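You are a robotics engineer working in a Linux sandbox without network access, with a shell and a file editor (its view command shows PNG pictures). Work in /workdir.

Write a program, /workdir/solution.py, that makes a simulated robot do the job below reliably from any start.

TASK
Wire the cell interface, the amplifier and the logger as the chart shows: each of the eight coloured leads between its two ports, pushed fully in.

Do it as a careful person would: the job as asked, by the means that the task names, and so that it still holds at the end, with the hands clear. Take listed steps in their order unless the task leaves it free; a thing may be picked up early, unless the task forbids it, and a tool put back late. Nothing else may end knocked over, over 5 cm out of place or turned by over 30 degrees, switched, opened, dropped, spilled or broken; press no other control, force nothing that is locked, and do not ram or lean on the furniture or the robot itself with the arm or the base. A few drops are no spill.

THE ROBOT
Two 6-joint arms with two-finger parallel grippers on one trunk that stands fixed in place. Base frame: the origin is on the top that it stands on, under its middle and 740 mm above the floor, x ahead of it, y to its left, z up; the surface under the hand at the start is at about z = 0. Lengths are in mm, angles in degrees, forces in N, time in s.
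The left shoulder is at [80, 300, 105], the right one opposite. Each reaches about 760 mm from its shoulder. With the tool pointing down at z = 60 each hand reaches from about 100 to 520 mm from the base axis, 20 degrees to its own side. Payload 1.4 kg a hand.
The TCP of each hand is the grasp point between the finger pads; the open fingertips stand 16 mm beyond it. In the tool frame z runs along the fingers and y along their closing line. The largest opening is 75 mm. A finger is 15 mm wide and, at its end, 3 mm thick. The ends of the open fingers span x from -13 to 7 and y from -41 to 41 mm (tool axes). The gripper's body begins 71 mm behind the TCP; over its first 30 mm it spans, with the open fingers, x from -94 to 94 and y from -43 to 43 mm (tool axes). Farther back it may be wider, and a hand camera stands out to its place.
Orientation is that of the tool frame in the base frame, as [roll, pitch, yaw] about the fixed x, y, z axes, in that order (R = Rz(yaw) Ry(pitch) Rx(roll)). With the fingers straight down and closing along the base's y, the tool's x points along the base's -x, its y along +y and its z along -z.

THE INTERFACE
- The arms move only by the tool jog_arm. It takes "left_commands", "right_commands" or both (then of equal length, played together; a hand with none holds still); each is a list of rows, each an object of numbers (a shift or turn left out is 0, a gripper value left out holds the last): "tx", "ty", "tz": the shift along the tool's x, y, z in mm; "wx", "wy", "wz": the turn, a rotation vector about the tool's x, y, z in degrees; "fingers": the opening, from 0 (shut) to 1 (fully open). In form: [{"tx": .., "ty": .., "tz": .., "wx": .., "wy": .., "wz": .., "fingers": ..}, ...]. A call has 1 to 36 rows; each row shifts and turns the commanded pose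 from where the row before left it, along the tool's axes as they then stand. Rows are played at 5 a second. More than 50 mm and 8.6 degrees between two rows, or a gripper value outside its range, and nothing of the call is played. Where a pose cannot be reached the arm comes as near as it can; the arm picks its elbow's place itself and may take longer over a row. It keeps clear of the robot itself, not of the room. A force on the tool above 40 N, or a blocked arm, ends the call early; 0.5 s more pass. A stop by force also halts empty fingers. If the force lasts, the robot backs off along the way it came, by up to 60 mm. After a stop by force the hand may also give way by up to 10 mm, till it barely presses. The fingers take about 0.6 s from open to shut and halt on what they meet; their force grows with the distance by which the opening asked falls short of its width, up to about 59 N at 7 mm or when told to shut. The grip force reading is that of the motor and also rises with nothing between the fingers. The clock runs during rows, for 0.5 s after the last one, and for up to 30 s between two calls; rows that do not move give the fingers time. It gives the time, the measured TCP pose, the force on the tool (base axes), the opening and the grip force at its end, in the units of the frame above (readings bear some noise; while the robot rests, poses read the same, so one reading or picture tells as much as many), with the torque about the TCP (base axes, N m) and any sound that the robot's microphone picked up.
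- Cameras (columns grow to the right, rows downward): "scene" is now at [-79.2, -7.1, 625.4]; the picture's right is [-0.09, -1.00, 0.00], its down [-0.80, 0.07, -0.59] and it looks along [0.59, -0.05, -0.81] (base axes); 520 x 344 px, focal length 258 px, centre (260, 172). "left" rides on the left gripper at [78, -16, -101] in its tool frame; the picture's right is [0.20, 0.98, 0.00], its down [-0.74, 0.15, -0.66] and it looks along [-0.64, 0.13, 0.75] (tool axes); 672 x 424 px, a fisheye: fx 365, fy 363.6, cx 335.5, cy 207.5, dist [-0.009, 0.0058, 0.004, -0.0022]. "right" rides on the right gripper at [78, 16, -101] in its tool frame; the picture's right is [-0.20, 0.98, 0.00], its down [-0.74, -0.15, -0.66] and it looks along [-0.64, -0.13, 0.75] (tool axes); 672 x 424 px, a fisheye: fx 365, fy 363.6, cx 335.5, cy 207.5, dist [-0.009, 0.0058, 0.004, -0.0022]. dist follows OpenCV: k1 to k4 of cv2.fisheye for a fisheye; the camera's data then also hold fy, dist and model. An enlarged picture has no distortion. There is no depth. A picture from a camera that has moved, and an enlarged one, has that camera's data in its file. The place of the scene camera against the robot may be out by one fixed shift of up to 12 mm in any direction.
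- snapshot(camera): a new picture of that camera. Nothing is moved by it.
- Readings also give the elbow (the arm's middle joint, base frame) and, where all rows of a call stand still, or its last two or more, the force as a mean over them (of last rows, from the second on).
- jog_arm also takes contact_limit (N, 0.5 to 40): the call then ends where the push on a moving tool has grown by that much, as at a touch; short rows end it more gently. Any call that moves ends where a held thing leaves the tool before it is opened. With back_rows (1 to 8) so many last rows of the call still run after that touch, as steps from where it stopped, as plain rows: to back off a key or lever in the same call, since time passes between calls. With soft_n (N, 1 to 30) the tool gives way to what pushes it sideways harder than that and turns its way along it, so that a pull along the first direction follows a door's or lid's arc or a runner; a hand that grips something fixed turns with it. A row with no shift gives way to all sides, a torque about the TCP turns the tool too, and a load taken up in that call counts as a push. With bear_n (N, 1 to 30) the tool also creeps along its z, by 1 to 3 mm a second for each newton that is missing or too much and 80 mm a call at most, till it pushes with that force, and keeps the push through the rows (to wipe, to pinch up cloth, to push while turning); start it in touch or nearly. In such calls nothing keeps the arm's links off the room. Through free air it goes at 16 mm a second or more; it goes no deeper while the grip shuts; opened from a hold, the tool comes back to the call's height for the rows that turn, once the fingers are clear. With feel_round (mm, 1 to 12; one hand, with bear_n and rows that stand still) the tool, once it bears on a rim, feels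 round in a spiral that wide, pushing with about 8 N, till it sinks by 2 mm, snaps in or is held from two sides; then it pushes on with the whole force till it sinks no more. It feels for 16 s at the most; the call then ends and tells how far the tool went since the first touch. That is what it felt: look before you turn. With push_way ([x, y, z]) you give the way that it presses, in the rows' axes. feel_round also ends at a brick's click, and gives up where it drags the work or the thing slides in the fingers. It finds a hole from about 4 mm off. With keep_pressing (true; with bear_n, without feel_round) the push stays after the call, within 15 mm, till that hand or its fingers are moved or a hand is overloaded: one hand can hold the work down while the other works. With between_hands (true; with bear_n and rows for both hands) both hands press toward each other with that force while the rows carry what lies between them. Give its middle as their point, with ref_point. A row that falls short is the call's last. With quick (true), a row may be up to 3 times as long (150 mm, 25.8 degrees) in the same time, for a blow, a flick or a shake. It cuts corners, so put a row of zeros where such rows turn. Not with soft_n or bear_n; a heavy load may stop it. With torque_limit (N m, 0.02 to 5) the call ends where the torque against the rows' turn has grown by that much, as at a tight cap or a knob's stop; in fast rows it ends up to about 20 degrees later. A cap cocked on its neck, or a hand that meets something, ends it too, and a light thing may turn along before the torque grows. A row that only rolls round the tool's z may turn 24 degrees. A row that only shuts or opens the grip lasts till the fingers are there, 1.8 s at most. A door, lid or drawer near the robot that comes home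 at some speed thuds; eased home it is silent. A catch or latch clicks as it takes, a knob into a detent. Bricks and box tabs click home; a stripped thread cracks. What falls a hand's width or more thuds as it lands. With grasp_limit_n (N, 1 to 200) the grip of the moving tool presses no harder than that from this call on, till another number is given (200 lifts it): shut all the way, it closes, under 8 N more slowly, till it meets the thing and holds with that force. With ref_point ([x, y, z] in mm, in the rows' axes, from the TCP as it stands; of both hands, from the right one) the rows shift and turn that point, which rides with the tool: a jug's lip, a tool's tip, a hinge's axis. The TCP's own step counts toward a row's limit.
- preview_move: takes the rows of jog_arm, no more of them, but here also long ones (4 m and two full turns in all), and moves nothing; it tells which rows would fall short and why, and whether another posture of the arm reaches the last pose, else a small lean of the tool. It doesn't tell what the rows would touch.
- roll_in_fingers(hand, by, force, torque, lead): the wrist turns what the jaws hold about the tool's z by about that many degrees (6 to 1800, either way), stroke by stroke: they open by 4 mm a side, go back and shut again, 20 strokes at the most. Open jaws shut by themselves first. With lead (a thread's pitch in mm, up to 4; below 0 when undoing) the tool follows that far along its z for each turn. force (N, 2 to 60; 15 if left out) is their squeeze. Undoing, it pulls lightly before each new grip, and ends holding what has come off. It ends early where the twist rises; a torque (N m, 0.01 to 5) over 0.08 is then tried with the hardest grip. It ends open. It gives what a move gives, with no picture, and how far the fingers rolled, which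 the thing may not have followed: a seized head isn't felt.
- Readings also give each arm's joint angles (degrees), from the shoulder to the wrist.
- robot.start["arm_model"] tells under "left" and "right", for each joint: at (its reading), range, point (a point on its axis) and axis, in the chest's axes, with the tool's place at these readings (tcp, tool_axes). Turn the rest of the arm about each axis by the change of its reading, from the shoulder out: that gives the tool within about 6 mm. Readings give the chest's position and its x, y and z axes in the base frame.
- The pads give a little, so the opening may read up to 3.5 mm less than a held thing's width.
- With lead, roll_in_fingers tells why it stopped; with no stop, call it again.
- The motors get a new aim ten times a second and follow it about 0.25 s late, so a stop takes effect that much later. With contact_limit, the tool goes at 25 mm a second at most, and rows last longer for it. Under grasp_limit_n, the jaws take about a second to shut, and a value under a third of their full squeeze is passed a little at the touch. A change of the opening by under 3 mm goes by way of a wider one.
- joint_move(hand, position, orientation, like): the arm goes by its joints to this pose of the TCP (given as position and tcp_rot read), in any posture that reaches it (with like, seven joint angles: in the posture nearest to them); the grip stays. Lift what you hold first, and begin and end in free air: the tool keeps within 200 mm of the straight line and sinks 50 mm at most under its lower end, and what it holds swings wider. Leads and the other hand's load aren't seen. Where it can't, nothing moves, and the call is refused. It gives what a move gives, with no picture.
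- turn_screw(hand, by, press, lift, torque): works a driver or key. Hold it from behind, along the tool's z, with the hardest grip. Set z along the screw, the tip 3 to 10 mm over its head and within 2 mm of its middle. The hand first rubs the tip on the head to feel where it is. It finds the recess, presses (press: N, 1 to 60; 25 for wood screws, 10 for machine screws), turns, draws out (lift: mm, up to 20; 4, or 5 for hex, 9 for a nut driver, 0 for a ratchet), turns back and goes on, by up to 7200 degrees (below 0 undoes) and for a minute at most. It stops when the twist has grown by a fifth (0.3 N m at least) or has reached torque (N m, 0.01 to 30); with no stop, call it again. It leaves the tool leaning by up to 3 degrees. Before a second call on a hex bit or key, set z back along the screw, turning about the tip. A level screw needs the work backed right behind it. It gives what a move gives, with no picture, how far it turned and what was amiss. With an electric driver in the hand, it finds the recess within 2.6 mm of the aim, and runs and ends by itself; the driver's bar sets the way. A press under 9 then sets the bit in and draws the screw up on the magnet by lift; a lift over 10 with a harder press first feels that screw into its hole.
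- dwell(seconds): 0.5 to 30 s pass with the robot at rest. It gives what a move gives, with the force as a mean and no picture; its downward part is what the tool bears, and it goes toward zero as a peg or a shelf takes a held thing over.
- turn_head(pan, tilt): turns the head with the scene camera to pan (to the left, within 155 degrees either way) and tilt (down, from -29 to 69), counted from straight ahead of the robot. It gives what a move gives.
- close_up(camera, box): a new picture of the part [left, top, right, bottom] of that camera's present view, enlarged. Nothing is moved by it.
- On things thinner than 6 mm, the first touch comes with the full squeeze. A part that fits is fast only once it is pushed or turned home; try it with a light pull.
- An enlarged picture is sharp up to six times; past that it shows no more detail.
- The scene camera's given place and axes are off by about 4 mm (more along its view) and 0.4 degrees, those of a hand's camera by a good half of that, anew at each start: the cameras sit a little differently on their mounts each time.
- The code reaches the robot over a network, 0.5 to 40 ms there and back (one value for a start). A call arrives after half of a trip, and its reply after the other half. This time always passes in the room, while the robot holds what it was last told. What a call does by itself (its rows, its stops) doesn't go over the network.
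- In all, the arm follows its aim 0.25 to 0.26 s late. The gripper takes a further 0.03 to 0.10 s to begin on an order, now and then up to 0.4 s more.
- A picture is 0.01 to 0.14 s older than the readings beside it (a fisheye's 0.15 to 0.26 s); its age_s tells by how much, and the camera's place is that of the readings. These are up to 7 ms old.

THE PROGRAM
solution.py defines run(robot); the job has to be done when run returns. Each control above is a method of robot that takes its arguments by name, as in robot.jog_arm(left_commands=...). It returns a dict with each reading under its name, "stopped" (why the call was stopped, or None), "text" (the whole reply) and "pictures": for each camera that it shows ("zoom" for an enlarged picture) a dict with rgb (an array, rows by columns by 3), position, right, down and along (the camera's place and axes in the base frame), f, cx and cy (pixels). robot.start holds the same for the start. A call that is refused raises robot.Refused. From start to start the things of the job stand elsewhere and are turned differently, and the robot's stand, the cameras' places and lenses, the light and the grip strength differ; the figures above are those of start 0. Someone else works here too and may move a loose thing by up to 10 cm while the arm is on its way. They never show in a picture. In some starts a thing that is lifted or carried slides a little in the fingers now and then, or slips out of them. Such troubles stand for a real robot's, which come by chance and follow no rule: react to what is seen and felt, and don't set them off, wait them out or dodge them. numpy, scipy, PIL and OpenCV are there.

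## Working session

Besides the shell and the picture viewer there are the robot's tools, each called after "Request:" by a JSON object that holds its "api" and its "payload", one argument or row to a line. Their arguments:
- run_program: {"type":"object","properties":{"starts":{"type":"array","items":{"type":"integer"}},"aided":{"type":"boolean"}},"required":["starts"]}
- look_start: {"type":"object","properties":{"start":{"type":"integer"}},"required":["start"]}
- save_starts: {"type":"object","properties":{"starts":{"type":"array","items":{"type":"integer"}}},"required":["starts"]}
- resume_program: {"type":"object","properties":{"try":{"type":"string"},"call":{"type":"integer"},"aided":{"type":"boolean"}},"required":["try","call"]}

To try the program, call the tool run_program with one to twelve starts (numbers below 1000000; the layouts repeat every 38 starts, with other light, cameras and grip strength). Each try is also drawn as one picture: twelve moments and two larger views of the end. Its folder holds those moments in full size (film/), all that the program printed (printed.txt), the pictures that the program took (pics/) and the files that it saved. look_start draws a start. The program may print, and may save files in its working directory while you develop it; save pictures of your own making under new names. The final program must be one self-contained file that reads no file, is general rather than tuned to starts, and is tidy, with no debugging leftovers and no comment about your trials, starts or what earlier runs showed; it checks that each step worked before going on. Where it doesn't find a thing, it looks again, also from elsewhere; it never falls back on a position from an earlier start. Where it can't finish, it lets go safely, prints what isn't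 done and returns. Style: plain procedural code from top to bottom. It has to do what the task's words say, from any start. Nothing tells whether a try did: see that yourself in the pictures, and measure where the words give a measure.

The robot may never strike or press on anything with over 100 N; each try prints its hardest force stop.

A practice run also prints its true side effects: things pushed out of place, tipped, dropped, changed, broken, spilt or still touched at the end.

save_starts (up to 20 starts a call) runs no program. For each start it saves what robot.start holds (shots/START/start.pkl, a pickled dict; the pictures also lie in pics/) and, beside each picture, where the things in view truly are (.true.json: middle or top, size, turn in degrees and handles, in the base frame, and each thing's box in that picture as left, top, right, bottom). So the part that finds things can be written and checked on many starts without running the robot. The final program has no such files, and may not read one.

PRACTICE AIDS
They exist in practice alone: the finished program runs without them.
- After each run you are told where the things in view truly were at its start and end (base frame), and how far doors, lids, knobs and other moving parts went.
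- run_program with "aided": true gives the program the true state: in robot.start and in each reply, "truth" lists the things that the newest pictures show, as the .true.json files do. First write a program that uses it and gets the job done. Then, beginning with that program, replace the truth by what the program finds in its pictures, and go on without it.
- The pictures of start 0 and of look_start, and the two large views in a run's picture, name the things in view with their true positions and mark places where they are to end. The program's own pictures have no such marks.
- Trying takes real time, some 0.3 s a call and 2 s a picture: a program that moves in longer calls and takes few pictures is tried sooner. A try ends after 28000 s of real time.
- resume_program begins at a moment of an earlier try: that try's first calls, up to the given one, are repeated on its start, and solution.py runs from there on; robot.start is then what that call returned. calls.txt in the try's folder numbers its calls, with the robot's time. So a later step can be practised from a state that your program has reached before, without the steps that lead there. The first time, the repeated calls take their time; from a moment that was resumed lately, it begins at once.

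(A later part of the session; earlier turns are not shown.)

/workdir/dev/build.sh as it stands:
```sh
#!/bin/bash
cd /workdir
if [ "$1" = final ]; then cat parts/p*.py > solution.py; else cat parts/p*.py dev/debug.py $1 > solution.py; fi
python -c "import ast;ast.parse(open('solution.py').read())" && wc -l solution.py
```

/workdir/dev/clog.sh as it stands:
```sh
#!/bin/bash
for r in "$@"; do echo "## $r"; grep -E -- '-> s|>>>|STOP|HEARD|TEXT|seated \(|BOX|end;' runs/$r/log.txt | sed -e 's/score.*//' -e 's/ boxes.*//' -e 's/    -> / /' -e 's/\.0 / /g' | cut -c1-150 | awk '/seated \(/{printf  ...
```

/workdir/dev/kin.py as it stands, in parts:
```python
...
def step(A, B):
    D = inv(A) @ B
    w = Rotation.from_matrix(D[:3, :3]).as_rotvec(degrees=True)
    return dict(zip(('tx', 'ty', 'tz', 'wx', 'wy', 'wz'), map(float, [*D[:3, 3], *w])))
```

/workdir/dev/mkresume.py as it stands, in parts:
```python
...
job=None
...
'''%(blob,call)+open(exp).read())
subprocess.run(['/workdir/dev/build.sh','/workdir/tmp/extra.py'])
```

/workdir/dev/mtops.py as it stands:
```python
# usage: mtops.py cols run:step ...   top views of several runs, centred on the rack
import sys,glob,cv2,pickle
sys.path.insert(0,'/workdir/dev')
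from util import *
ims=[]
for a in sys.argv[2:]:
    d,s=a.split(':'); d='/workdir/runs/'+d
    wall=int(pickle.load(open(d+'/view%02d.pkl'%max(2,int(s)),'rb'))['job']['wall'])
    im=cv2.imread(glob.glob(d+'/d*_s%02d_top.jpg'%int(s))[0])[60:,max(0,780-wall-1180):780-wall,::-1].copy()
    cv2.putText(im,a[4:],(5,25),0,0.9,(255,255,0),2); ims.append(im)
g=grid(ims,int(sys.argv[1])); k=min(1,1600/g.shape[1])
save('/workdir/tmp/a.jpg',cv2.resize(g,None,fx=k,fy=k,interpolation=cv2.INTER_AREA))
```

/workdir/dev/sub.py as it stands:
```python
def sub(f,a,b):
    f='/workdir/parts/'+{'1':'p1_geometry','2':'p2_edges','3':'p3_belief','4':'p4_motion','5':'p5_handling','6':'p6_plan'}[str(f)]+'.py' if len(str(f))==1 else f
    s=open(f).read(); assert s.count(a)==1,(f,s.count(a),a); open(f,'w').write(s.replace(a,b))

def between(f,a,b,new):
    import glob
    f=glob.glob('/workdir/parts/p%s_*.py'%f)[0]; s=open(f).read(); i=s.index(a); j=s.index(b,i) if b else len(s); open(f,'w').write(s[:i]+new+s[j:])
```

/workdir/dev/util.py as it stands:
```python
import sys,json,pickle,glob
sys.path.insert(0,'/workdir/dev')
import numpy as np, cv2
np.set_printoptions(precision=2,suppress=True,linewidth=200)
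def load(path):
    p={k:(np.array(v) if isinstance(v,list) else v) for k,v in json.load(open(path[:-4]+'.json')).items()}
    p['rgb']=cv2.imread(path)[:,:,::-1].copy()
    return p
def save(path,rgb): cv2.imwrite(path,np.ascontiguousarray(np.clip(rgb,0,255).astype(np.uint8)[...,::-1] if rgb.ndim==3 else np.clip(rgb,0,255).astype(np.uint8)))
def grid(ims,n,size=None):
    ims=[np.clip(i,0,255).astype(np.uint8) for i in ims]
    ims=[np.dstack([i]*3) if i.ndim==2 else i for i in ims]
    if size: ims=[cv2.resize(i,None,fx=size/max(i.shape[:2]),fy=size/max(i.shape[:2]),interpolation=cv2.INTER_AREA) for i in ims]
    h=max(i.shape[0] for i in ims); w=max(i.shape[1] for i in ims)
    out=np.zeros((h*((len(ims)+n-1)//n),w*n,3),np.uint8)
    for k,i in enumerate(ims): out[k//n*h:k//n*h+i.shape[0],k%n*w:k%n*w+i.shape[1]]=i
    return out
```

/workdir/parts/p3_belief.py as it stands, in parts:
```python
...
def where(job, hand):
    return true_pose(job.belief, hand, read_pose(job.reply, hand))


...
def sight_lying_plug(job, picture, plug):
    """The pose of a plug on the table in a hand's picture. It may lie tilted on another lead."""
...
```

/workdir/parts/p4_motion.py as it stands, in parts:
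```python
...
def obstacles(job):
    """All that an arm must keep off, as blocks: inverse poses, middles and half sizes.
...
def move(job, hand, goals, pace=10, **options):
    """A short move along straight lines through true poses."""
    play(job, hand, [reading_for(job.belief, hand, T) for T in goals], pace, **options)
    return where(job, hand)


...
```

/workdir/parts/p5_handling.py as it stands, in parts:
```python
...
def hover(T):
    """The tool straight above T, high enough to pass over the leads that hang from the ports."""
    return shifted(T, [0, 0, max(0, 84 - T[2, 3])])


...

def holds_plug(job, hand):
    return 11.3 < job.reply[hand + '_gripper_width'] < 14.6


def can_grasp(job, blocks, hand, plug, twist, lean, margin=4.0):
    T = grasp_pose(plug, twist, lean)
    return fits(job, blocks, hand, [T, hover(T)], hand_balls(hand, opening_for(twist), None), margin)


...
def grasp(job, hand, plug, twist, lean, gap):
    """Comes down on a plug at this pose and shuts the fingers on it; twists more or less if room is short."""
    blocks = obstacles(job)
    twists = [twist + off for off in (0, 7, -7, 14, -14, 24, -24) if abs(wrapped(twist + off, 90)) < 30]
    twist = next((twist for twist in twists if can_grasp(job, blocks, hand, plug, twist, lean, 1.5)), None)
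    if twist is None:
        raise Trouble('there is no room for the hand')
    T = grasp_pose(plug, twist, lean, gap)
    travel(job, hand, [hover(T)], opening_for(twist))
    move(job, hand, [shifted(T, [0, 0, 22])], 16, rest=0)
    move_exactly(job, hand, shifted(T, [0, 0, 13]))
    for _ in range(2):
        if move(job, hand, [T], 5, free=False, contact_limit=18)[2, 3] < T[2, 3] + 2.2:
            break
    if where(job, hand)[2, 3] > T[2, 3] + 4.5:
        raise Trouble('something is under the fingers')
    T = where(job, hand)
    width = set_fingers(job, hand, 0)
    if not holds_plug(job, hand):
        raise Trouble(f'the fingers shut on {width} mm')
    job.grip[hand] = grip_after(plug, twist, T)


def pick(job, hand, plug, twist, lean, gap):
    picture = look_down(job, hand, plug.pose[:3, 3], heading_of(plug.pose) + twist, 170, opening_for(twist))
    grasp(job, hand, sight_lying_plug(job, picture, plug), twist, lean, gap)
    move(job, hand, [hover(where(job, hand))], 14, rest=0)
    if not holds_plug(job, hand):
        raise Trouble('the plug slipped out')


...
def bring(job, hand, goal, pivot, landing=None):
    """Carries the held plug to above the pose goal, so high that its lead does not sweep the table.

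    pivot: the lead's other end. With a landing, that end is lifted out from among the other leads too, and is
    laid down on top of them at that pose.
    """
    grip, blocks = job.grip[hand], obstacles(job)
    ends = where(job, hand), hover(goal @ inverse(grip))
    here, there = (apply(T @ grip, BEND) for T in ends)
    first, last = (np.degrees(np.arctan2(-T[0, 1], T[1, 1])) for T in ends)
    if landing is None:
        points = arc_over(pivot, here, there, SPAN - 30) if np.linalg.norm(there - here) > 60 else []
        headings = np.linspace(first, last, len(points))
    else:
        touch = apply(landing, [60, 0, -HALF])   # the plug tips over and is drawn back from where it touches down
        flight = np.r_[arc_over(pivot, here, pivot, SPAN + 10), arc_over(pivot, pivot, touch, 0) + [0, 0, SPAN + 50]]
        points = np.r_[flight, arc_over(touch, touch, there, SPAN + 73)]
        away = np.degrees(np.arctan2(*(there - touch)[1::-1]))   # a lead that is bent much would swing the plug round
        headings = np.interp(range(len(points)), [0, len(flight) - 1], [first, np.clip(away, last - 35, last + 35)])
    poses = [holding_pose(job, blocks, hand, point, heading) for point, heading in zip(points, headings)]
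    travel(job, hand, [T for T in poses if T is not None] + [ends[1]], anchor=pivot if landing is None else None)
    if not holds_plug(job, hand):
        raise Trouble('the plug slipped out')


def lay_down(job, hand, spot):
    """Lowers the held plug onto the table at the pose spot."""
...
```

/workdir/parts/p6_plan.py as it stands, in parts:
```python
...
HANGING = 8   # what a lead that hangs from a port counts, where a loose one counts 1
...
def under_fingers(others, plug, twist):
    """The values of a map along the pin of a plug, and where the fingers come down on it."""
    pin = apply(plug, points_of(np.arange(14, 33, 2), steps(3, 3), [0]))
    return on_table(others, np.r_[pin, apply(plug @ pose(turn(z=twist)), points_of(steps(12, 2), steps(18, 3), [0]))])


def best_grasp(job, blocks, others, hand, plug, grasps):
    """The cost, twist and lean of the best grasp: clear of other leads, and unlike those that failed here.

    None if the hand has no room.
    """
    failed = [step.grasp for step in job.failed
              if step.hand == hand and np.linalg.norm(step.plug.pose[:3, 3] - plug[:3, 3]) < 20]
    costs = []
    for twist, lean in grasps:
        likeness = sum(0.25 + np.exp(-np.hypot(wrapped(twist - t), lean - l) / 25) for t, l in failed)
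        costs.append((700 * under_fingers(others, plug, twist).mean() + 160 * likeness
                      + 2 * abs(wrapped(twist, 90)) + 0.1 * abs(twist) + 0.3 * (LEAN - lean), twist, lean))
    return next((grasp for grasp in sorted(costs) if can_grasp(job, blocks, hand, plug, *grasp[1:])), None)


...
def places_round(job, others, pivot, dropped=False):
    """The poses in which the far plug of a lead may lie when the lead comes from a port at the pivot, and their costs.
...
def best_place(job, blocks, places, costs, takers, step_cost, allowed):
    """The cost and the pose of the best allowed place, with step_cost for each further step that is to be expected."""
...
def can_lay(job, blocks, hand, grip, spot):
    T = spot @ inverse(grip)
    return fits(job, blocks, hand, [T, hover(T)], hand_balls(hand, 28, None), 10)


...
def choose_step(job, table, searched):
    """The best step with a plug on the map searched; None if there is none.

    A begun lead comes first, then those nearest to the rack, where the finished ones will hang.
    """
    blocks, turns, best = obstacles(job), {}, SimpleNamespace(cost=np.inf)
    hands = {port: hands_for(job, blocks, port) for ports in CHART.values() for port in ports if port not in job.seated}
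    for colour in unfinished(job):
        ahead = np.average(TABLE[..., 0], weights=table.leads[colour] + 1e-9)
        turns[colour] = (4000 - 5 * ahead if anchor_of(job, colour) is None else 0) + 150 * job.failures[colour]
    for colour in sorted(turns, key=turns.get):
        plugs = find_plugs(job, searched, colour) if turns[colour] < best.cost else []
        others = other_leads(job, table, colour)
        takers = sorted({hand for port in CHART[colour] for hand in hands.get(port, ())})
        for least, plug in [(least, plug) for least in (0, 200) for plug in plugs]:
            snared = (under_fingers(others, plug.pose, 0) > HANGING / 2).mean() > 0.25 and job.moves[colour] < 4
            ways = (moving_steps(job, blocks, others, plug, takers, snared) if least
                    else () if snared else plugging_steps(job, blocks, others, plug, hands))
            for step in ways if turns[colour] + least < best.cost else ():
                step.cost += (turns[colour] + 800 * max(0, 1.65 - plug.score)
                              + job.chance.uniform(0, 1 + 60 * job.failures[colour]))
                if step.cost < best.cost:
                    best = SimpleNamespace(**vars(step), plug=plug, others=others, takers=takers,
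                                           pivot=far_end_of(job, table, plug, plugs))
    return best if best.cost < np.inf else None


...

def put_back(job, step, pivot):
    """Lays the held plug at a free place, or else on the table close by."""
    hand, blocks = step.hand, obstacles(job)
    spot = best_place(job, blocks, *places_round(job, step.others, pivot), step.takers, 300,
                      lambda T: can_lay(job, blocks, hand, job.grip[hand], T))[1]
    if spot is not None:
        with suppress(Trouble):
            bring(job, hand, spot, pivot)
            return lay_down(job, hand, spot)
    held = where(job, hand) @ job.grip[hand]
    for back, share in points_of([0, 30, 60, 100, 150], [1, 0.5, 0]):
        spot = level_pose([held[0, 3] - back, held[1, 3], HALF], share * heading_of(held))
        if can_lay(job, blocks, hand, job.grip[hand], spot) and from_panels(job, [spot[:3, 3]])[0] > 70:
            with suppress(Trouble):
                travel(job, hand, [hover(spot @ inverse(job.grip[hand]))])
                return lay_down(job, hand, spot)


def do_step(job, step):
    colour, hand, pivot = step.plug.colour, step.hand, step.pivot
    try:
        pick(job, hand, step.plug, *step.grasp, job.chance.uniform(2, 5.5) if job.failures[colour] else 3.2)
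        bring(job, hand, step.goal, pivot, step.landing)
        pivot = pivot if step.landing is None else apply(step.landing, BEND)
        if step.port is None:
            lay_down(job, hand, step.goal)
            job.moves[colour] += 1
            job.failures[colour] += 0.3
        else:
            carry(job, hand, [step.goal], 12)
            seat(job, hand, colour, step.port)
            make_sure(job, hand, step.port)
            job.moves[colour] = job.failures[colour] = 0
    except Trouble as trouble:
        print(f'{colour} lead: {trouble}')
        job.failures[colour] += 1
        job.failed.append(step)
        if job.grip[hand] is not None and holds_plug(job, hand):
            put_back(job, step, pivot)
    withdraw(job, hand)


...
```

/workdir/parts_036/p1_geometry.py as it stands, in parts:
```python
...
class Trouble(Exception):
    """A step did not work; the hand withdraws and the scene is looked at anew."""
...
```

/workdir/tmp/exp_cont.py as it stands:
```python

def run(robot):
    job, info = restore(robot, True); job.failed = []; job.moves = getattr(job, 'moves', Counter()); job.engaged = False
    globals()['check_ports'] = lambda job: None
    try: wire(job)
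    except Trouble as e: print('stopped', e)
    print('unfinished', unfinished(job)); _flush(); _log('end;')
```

View /workdir/tmp/a.jpg

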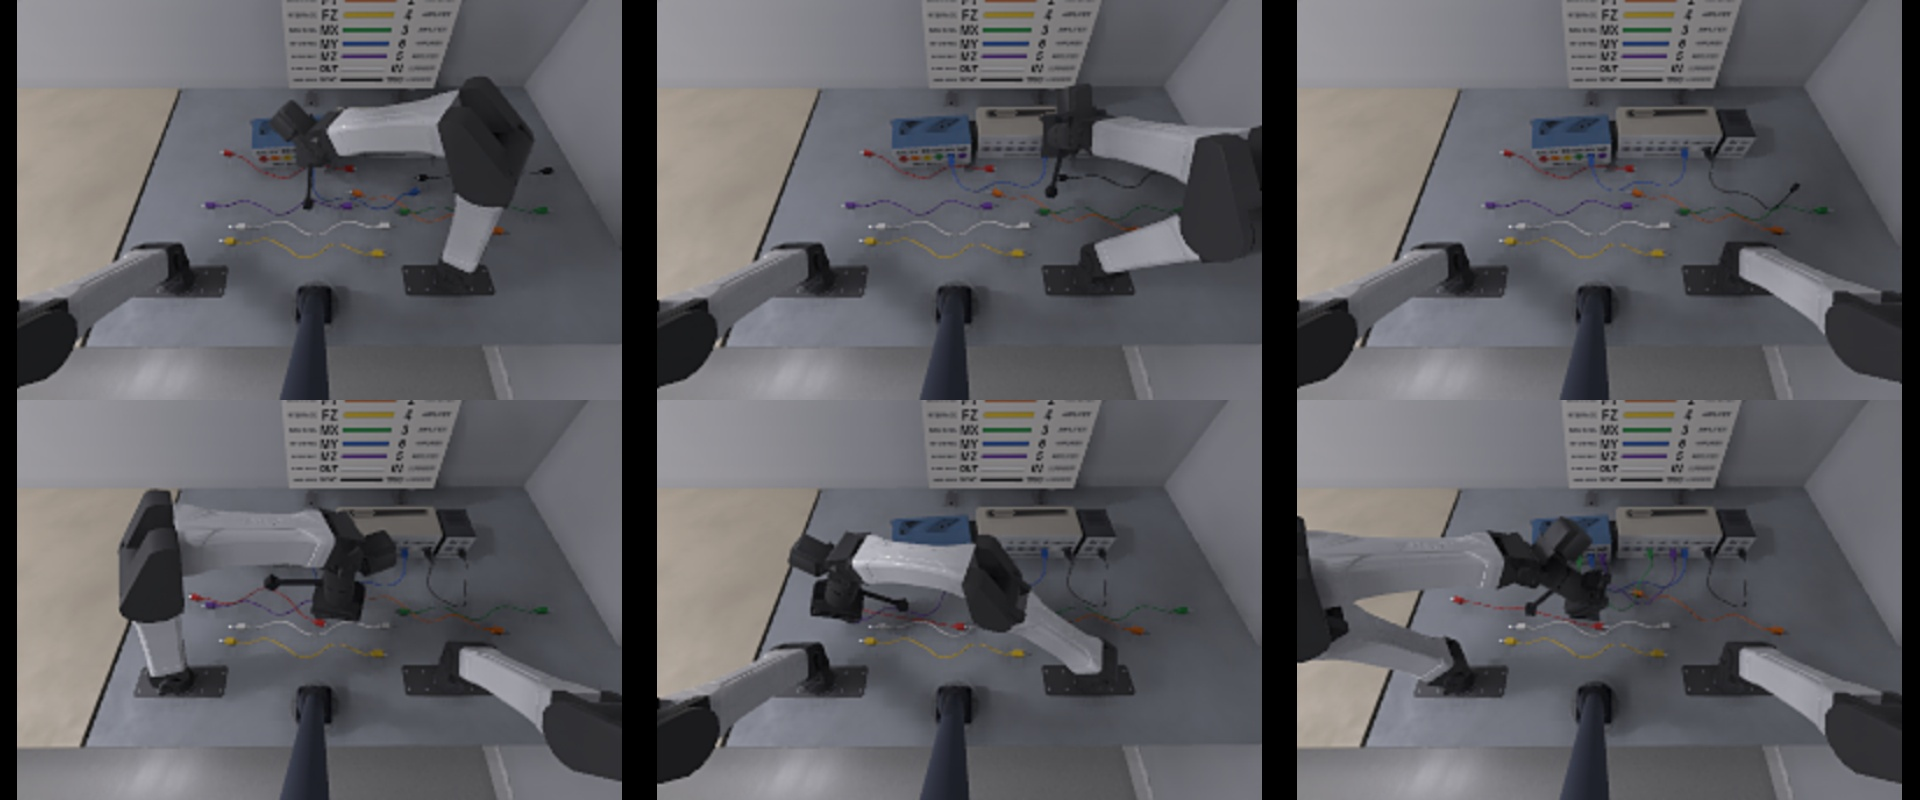

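```bash
cd /workdir && cat > tmp/e5.py <<'EOF'
import sys; sys.path.insert(0,'/workdir/dev')
from sub import *
sub(5,'''    grasp(job, hand, sight_lying_plug(job, picture, plug), twist, lean, gap)
    move(job, hand, [hover(where(job, hand))], 14, rest=0)
    if not holds_plug(job, hand):
        raise Trouble('the plug slipped out')
''','''    grasp(job, hand, sight_lying_plug(job, picture, plug), twist, lean, gap)
''')
sub(5,'''def holds_plug(job, hand):
    return 11.3 < job.reply[hand + '_gripper_width'] < 14.6
''','''def holds_plug(job, hand):
    return 11.3 < job.reply[hand + '_gripper_width'] < 14.6


def check_hold(job, hand):
    if not holds_plug(job, hand):
        raise Trouble('the plug slipped out')
''')
sub(5,'''    grip, blocks = job.grip[hand], obstacles(job)
    ends =''','''    move(job, hand, [hover(where(job, hand))], 14, rest=0)
    check_hold(job, hand)
    grip, blocks = job.grip[hand], obstacles(job)
    ends =''')
sub(5,'''None else None)
    if not holds_plug(job, hand):
        raise Trouble('the plug slipped out')
''','''None else None)
    check_hold(job, hand)
''')
sub(5,'''    if not holds_plug(job, hand):
        raise Trouble('the plug slipped out')
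    picture = hand_view''','''    check_hold(job, hand)
    picture = hand_view''')
sub(6,'''def best_grasp(job''','''def hemmed_in(others, plug):
    """The share of the room for the fingers at a plug that hanging leads take up."""
    return (under_fingers(others, plug, 0) > HANGING / 2).mean()


def best_grasp(job''')
sub(6,"snared = (under_fingers(others, plug.pose, 0) > HANGING / 2).mean() > 0.25 and","snared = hemmed_in(others, plug.pose) > 0.2 and")
sub(6,"plug=plug, others=others, takers=takers,\n","plug=plug, others=others, takers=takers, snared=snared,\n")
sub(6,'''        bring(job, hand, step.goal, pivot, step.landing)
        pivot =''','''        if not step.snared:
            bring(job, hand, step.goal, pivot, step.landing)
        pivot =''')
between(6,"def put_back(","    held = where(",'''def put_back(job, step, pivot):
    """Lays the held plug at a free place, or else on the table close by.

    One that may have a hanging lead between the fingers goes back to where it came from.
    """
    hand, blocks, spot = step.hand, obstacles(job), step.plug.pose
    if not hemmed_in(step.others, spot):
        spot = best_place(job, blocks, *places_round(job, step.others, pivot), step.takers, 300,
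                          lambda T: can_lay(job, blocks, hand, job.grip[hand], T))[1]
    if spot is not None:
        with suppress(Trouble):
            if not step.snared:
                bring(job, hand, spot, pivot)
            return lay_down(job, hand, spot)
''')
EOF
python tmp/e5.py; python dev/mkresume.py runs/036_start18 663 tmp/exp_cont.py
```

```text
1828 solution.py
```

Request:
{"api": "resume_program", "payload": {
  "try": "036_start18",
  "call": 663
}}

```text
start 18: the program ran to its end; ended at 1063 s after 73 calls; force stops 0; side effects: none; picture: runs/040_start18/film.png
truly, at the start (base frame, mm): yellow lead middle [137.0, 27.0, 3.0]; yellow plug middle [153.0, 209.0, 7.0], turned -81.0 degrees; yellow plug middle [120.0, -154.0, 7.0], turned -117.0 degrees; purple lead middle [251.0, 93.0, 3.0]; purple plug middle [253.0, 276.0, 7.0], turned -77.0 degrees; purple plug middle [248.0, -89.0, 7.0], turned -112.0 degrees; white lead middle [192.0, 4.0, 3.0]; white plug middle [191.0, 187.0, 7.0], turned -69.0 degrees; white plug middle [191.0, -178.0, 7.0], turned -105.0 degrees; red lead middle [374.0, 84.0, 3.0]; red plug middle [426.0, 259.0, 7.0], turned -62.0 degrees; red plug middle [368.0, -102.0, 7.0], turned -141.0 degrees; green lead middle [233.0, -405.0, 3.0]; green plug middle [231.0, -222.0, 7.0], turned -68.0 degrees; green plug middle [232.0, -587.0, 7.0], turned -105.0 degrees; black lead middle [336.0, -474.0, 3.0]
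truly, at the end (base frame, mm): yellow lead middle [309.0, -59.0, 39.0]; yellow plug middle [398.0, -183.0, 42.0], turned 26.0 degrees; yellow plug middle [370.0, 75.0, 42.0], turned 108.0 degrees; purple lead middle [297.0, -120.0, 25.0]; purple plug middle [398.0, -215.0, 42.0], turned 86.0 degrees; purple plug middle [377.0, -21.0, 42.0], turned -102.0 degrees; white lead middle [297.0, -328.0, 25.0]; white plug middle [398.0, -279.0, 42.0], turned 3.0 degrees; white plug middle [399.0, -373.0, 42.0], turned -169.0 degrees; red lead middle [301.0, 2.0, 35.0]; red plug middle [398.0, -119.0, 42.0], turned 90.0 degrees; red plug middle [365.0, 139.0, 42.0], turned 80.0 degrees; green lead middle [296.0, -62.0, 22.0]; green plug middle [372.0, 43.0, 42.0], turned 72.0 degrees; green plug middle [399.0, -151.0, 42.0], turned -120.0 degrees; black lead middle [301.0, -357.0, 19.0]
unfinished []
```

```bash
cd /workdir && dev/clog.sh 040_start18 | cut -c1-150; python dev/mtops.py 2 040_start18:2 040_start18:3
```

```text
## 040_start18

[673 t978] s1 yellow [ 284. -210.] -75 right grasp 0 22 cost 1129 MOVE to [ 249.4 -230.5] -75  cpu 2.2
[696 t1013] s2 yellow [ 250. -212.] -78 right grasp 24 42 cost 347 port (1, 3)  cpu 1.7 =>12.91
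[736 t1062] >>> unfinished []
[736 t1062] end;
```

View /workdir/tmp/a.jpg

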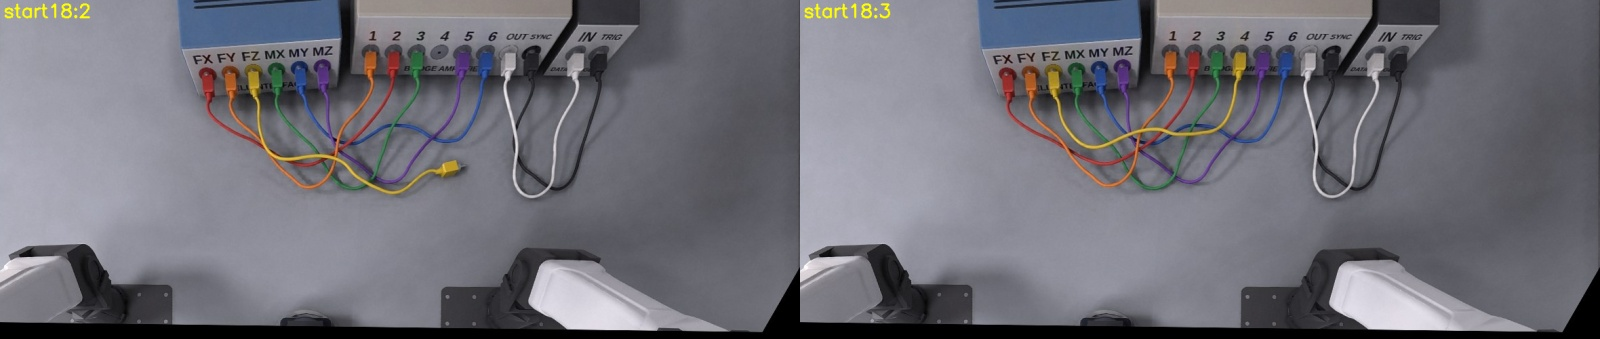

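```bash
cd /workdir && dev/build.sh && wc -l parts/*.py solution.py && cat dev/build.sh && cat parts/p1_geometry.py
```

```text
1809 solution.py
   171 parts/p1_geometry.py
   182 parts/p2_edges.py
   410 parts/p3_belief.py
   194 parts/p4_motion.py
   308 parts/p5_handling.py
   389 parts/p6_plan.py
  1809 solution.py
  3463 total
#!/bin/bash
cd /workdir
if [ "$1" = final ]; then cat parts/p*.py > solution.py; else cat parts/p*.py dev/debug.py $1 > solution.py; fi
python -c "import ast;ast.parse(open('solution.py').read())" && wc -l solution.py
from collections import Counter
from contextlib import suppress
from types import SimpleNamespace

import cv2
import numpy as np
from scipy.ndimage import percentile_filter
from scipy.spatial.transform import Rotation

# Lengths are in mm, angles in degrees, poses are 4x4 matrices.

# The chart: the two ports of each lead, as (box, place counted from the left).
INTERFACE, AMPLIFIER, LOGGER = 0, 1, 2
CHART = {
    'red': [(INTERFACE, 0), (AMPLIFIER, 1)],      # FX - 2
    'orange': [(INTERFACE, 1), (AMPLIFIER, 0)],   # FY - 1
    'yellow': [(INTERFACE, 2), (AMPLIFIER, 3)],   # FZ - 4
    'green': [(INTERFACE, 3), (AMPLIFIER, 2)],    # MX - 3
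    'blue': [(INTERFACE, 4), (AMPLIFIER, 5)],     # MY - 6
    'purple': [(INTERFACE, 5), (AMPLIFIER, 4)],   # MZ - 5
    'white': [(AMPLIFIER, 6), (LOGGER, 0)],       # OUT - IN
    'black': [(AMPLIFIER, 7), (LOGGER, 1)],       # SYNC - TRIG
}

HUES = {'red': 33, 'orange': 56, 'yellow': 78, 'green': 162, 'blue': 249, 'purple': 306}

# A box's frame sits in its first port, with x into the box and z up.
PORTS, BOX_HEIGHT, BOX_DEPTH = (6, 8, 2), (84, 94, 84), 125
PITCH, PORT_Z, DISC, PANEL_RIM = 32.0, 41.0, 12.07, 25.0

# A plug's frame sits in the middle of its square body, with x toward the pin.
HALF, TIP, COLLAR, TAIL = 7.0, 29.7, 16.0, -21.0
FULL_DEPTH = TIP - COLLAR
HOME_DEPTH = 11.3                # a pin that is deeper than this has passed the port's catch
BEND = np.array([-50.0, 0, 0])   # the stiff cable runs straight to about here
SPAN = 277.0                     # a lead's length between the bends at its two ends

# The arms. Joint angles are counted alike for both, from the base to the wrist.
SIDE = {'left': 1, 'right': -1}
UPPER_ARM, FOREARM, FOREARM_BEND, WRIST = 264.0, 252.24, 13.76, 74.0
WRIST_TO_TCP = np.array([44.2, 0.0, 166.7])
JOINT_LOW = np.array([-140, -84, 12, -84, -82, -114.0])
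JOINT_HIGH = np.array([140, 110, 168, 84, 82, 114.0])
STIFFNESS = np.array([225, 225, 300, 15, 13, 13]) * 1000.0   # of the soft joints, in N mm a radian
RAISED, PARKED = np.array([[0, -38, 100, 13, 0, 0.0], [0, -36, 92, -34, 0, 0]])
FINGER = [(7, 16, 3), (-5, 16, 3), (7, -12, 7), (-31, -12, 7), (7, -56, 25), (-52, -34, 16)]   # x, z, thickness
FULL_OPENING = 75.0
LEAN = 42   # with this lean the fingers clear a panel and the camera clears the table


class Trouble(Exception):
    """A step did not work; the hand withdraws and the scene is looked at anew."""


# ---------------------------------------------------------------- geometry

def turn(x=0.0, y=0.0, z=0.0):
    """Rotation matrix of a rotation vector."""
    return cv2.Rodrigues(np.radians([x, y, z]))[0]


def pose(rotation=np.eye(3), place=(0, 0, 0)):
    T = np.eye(4)
    T[:3, :3], T[:3, 3] = rotation, place
    return T


def inverse(T):
    return pose(T[:3, :3].T, -T[:3, :3].T @ T[:3, 3])


def apply(T, points):
    return np.asarray(points) @ T[:3, :3].T + T[:3, 3]


def from_vector(v):
    return pose(turn(*v[3:]), v[:3])


def to_vector(T):
    return np.r_[T[:3, 3], Rotation.from_matrix(T[:3, :3]).as_rotvec(degrees=True)]


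def shifted(T, shift):
    return pose(T[:3, :3], T[:3, 3] + shift)


def wrapped(angle, half=180):
    return (angle + half) % (2 * half) - half


def level_pose(place, heading):
    return pose(turn(z=heading), place)


def heading_of(T):
    return np.degrees(np.arctan2(T[1, 0], T[0, 0]))


def tool_pose(place, heading, lean):
    """Fingers down, their tips leaning forward along the heading, the camera behind."""
    return pose(turn(z=heading) @ turn(y=180 - lean), place)


def links(hand, q):
    """Shoulder, elbow, end of the forearm, wrist point, and the pose of the tool."""
    angles = np.radians([q[1], q[1] + q[2] - FOREARM_BEND, q[1] + q[2] + q[3]])
    lengths = np.array([UPPER_ARM, FOREARM, WRIST])
    out = np.cumsum(np.r_[20, lengths * np.sin(angles)])
    up = np.cumsum(np.r_[105, lengths * np.cos(angles)])
    swing = turn(z=q[0])
    points = np.c_[out, 0 * out, up] @ swing.T + [60, 300 * SIDE[hand], 0]
    R = swing @ turn(y=q[1] + q[2] + q[3]) @ turn(x=q[4]) @ turn(z=q[5])
    return points, pose(R, points[3] + R @ WRIST_TO_TCP)


def forward(hand, q):
    return links(hand, q)[1]


def jacobian(hand, q, point):
    """How a point of the tool moves with each joint, in mm a radian."""
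    points, T = links(hand, q)
    across = turn(z=q[0])[:, 1]
    axes = np.array([[0, 0, 1], across, across, across, T[:3, :3] @ turn(z=-q[5])[:, 0], T[:3, 2]])
    return np.cross(axes, apply(T, point) - np.array([[60, 300 * SIDE[hand], 0], *points, points[3]])).T


def joints_for(hand, T):
    """Joint angles for a tool pose; the elbow is straight where the pose is too far off."""
    w = T[:3, 3] - T[:3, :3] @ WRIST_TO_TCP - [60, 300 * SIDE[hand], 105]
    swing = np.degrees(np.arctan2(w[1], w[0]))
    M = turn(z=-swing) @ T[:3, :3]
    pitch = np.arctan2(M[0, 2], M[2, 2]) % (2 * np.pi)
    out, up = np.hypot(w[0], w[1]) - 20 - WRIST * np.sin(pitch), w[2] - WRIST * np.cos(pitch)
    bend = np.arccos(np.clip((out ** 2 + up ** 2 - UPPER_ARM ** 2 - FOREARM ** 2)
                             / (2 * UPPER_ARM * FOREARM), -1, 1))
    shoulder = np.degrees(np.arctan2(out, up)
                          - np.arctan2(FOREARM * np.sin(bend), UPPER_ARM + FOREARM * np.cos(bend)))
    elbow = np.degrees(bend) + FOREARM_BEND
    return np.array([swing, shoulder, elbow, np.degrees(pitch) - shoulder - elbow,
                     np.degrees(np.arcsin(np.clip(-M[1, 2], -1, 1))),
                     np.degrees(np.arctan2(M[1, 0], M[1, 1]))])


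def outward_of(hand, point):
    """The heading from the base of an arm to a point."""
    return np.degrees(np.arctan2(point[1] - 300 * SIDE[hand], point[0] - 60))


def read_pose(reply, hand):
    return pose(Rotation.from_euler('xyz', reply[hand + '_tcp_rot'], degrees=True).as_matrix(),
                reply[hand + '_position'])


def grid_of(*axes):
    return np.stack(np.meshgrid(*axes, indexing='ij'), -1).astype(float)


def points_of(*axes):
    return grid_of(*axes).reshape(-1, len(axes))


def steps(reach, step):
    return np.arange(-round(reach / step), round(reach / step) + 1) * step


def box_span(box):
    """The lowest and the highest corner of a box, in its frame."""
    return np.array([[0, -PANEL_RIM - PITCH * (PORTS[box] - 1), -PORT_Z],
                     [BOX_DEPTH, PANEL_RIM, BOX_HEIGHT[box] - PORT_Z]])
```

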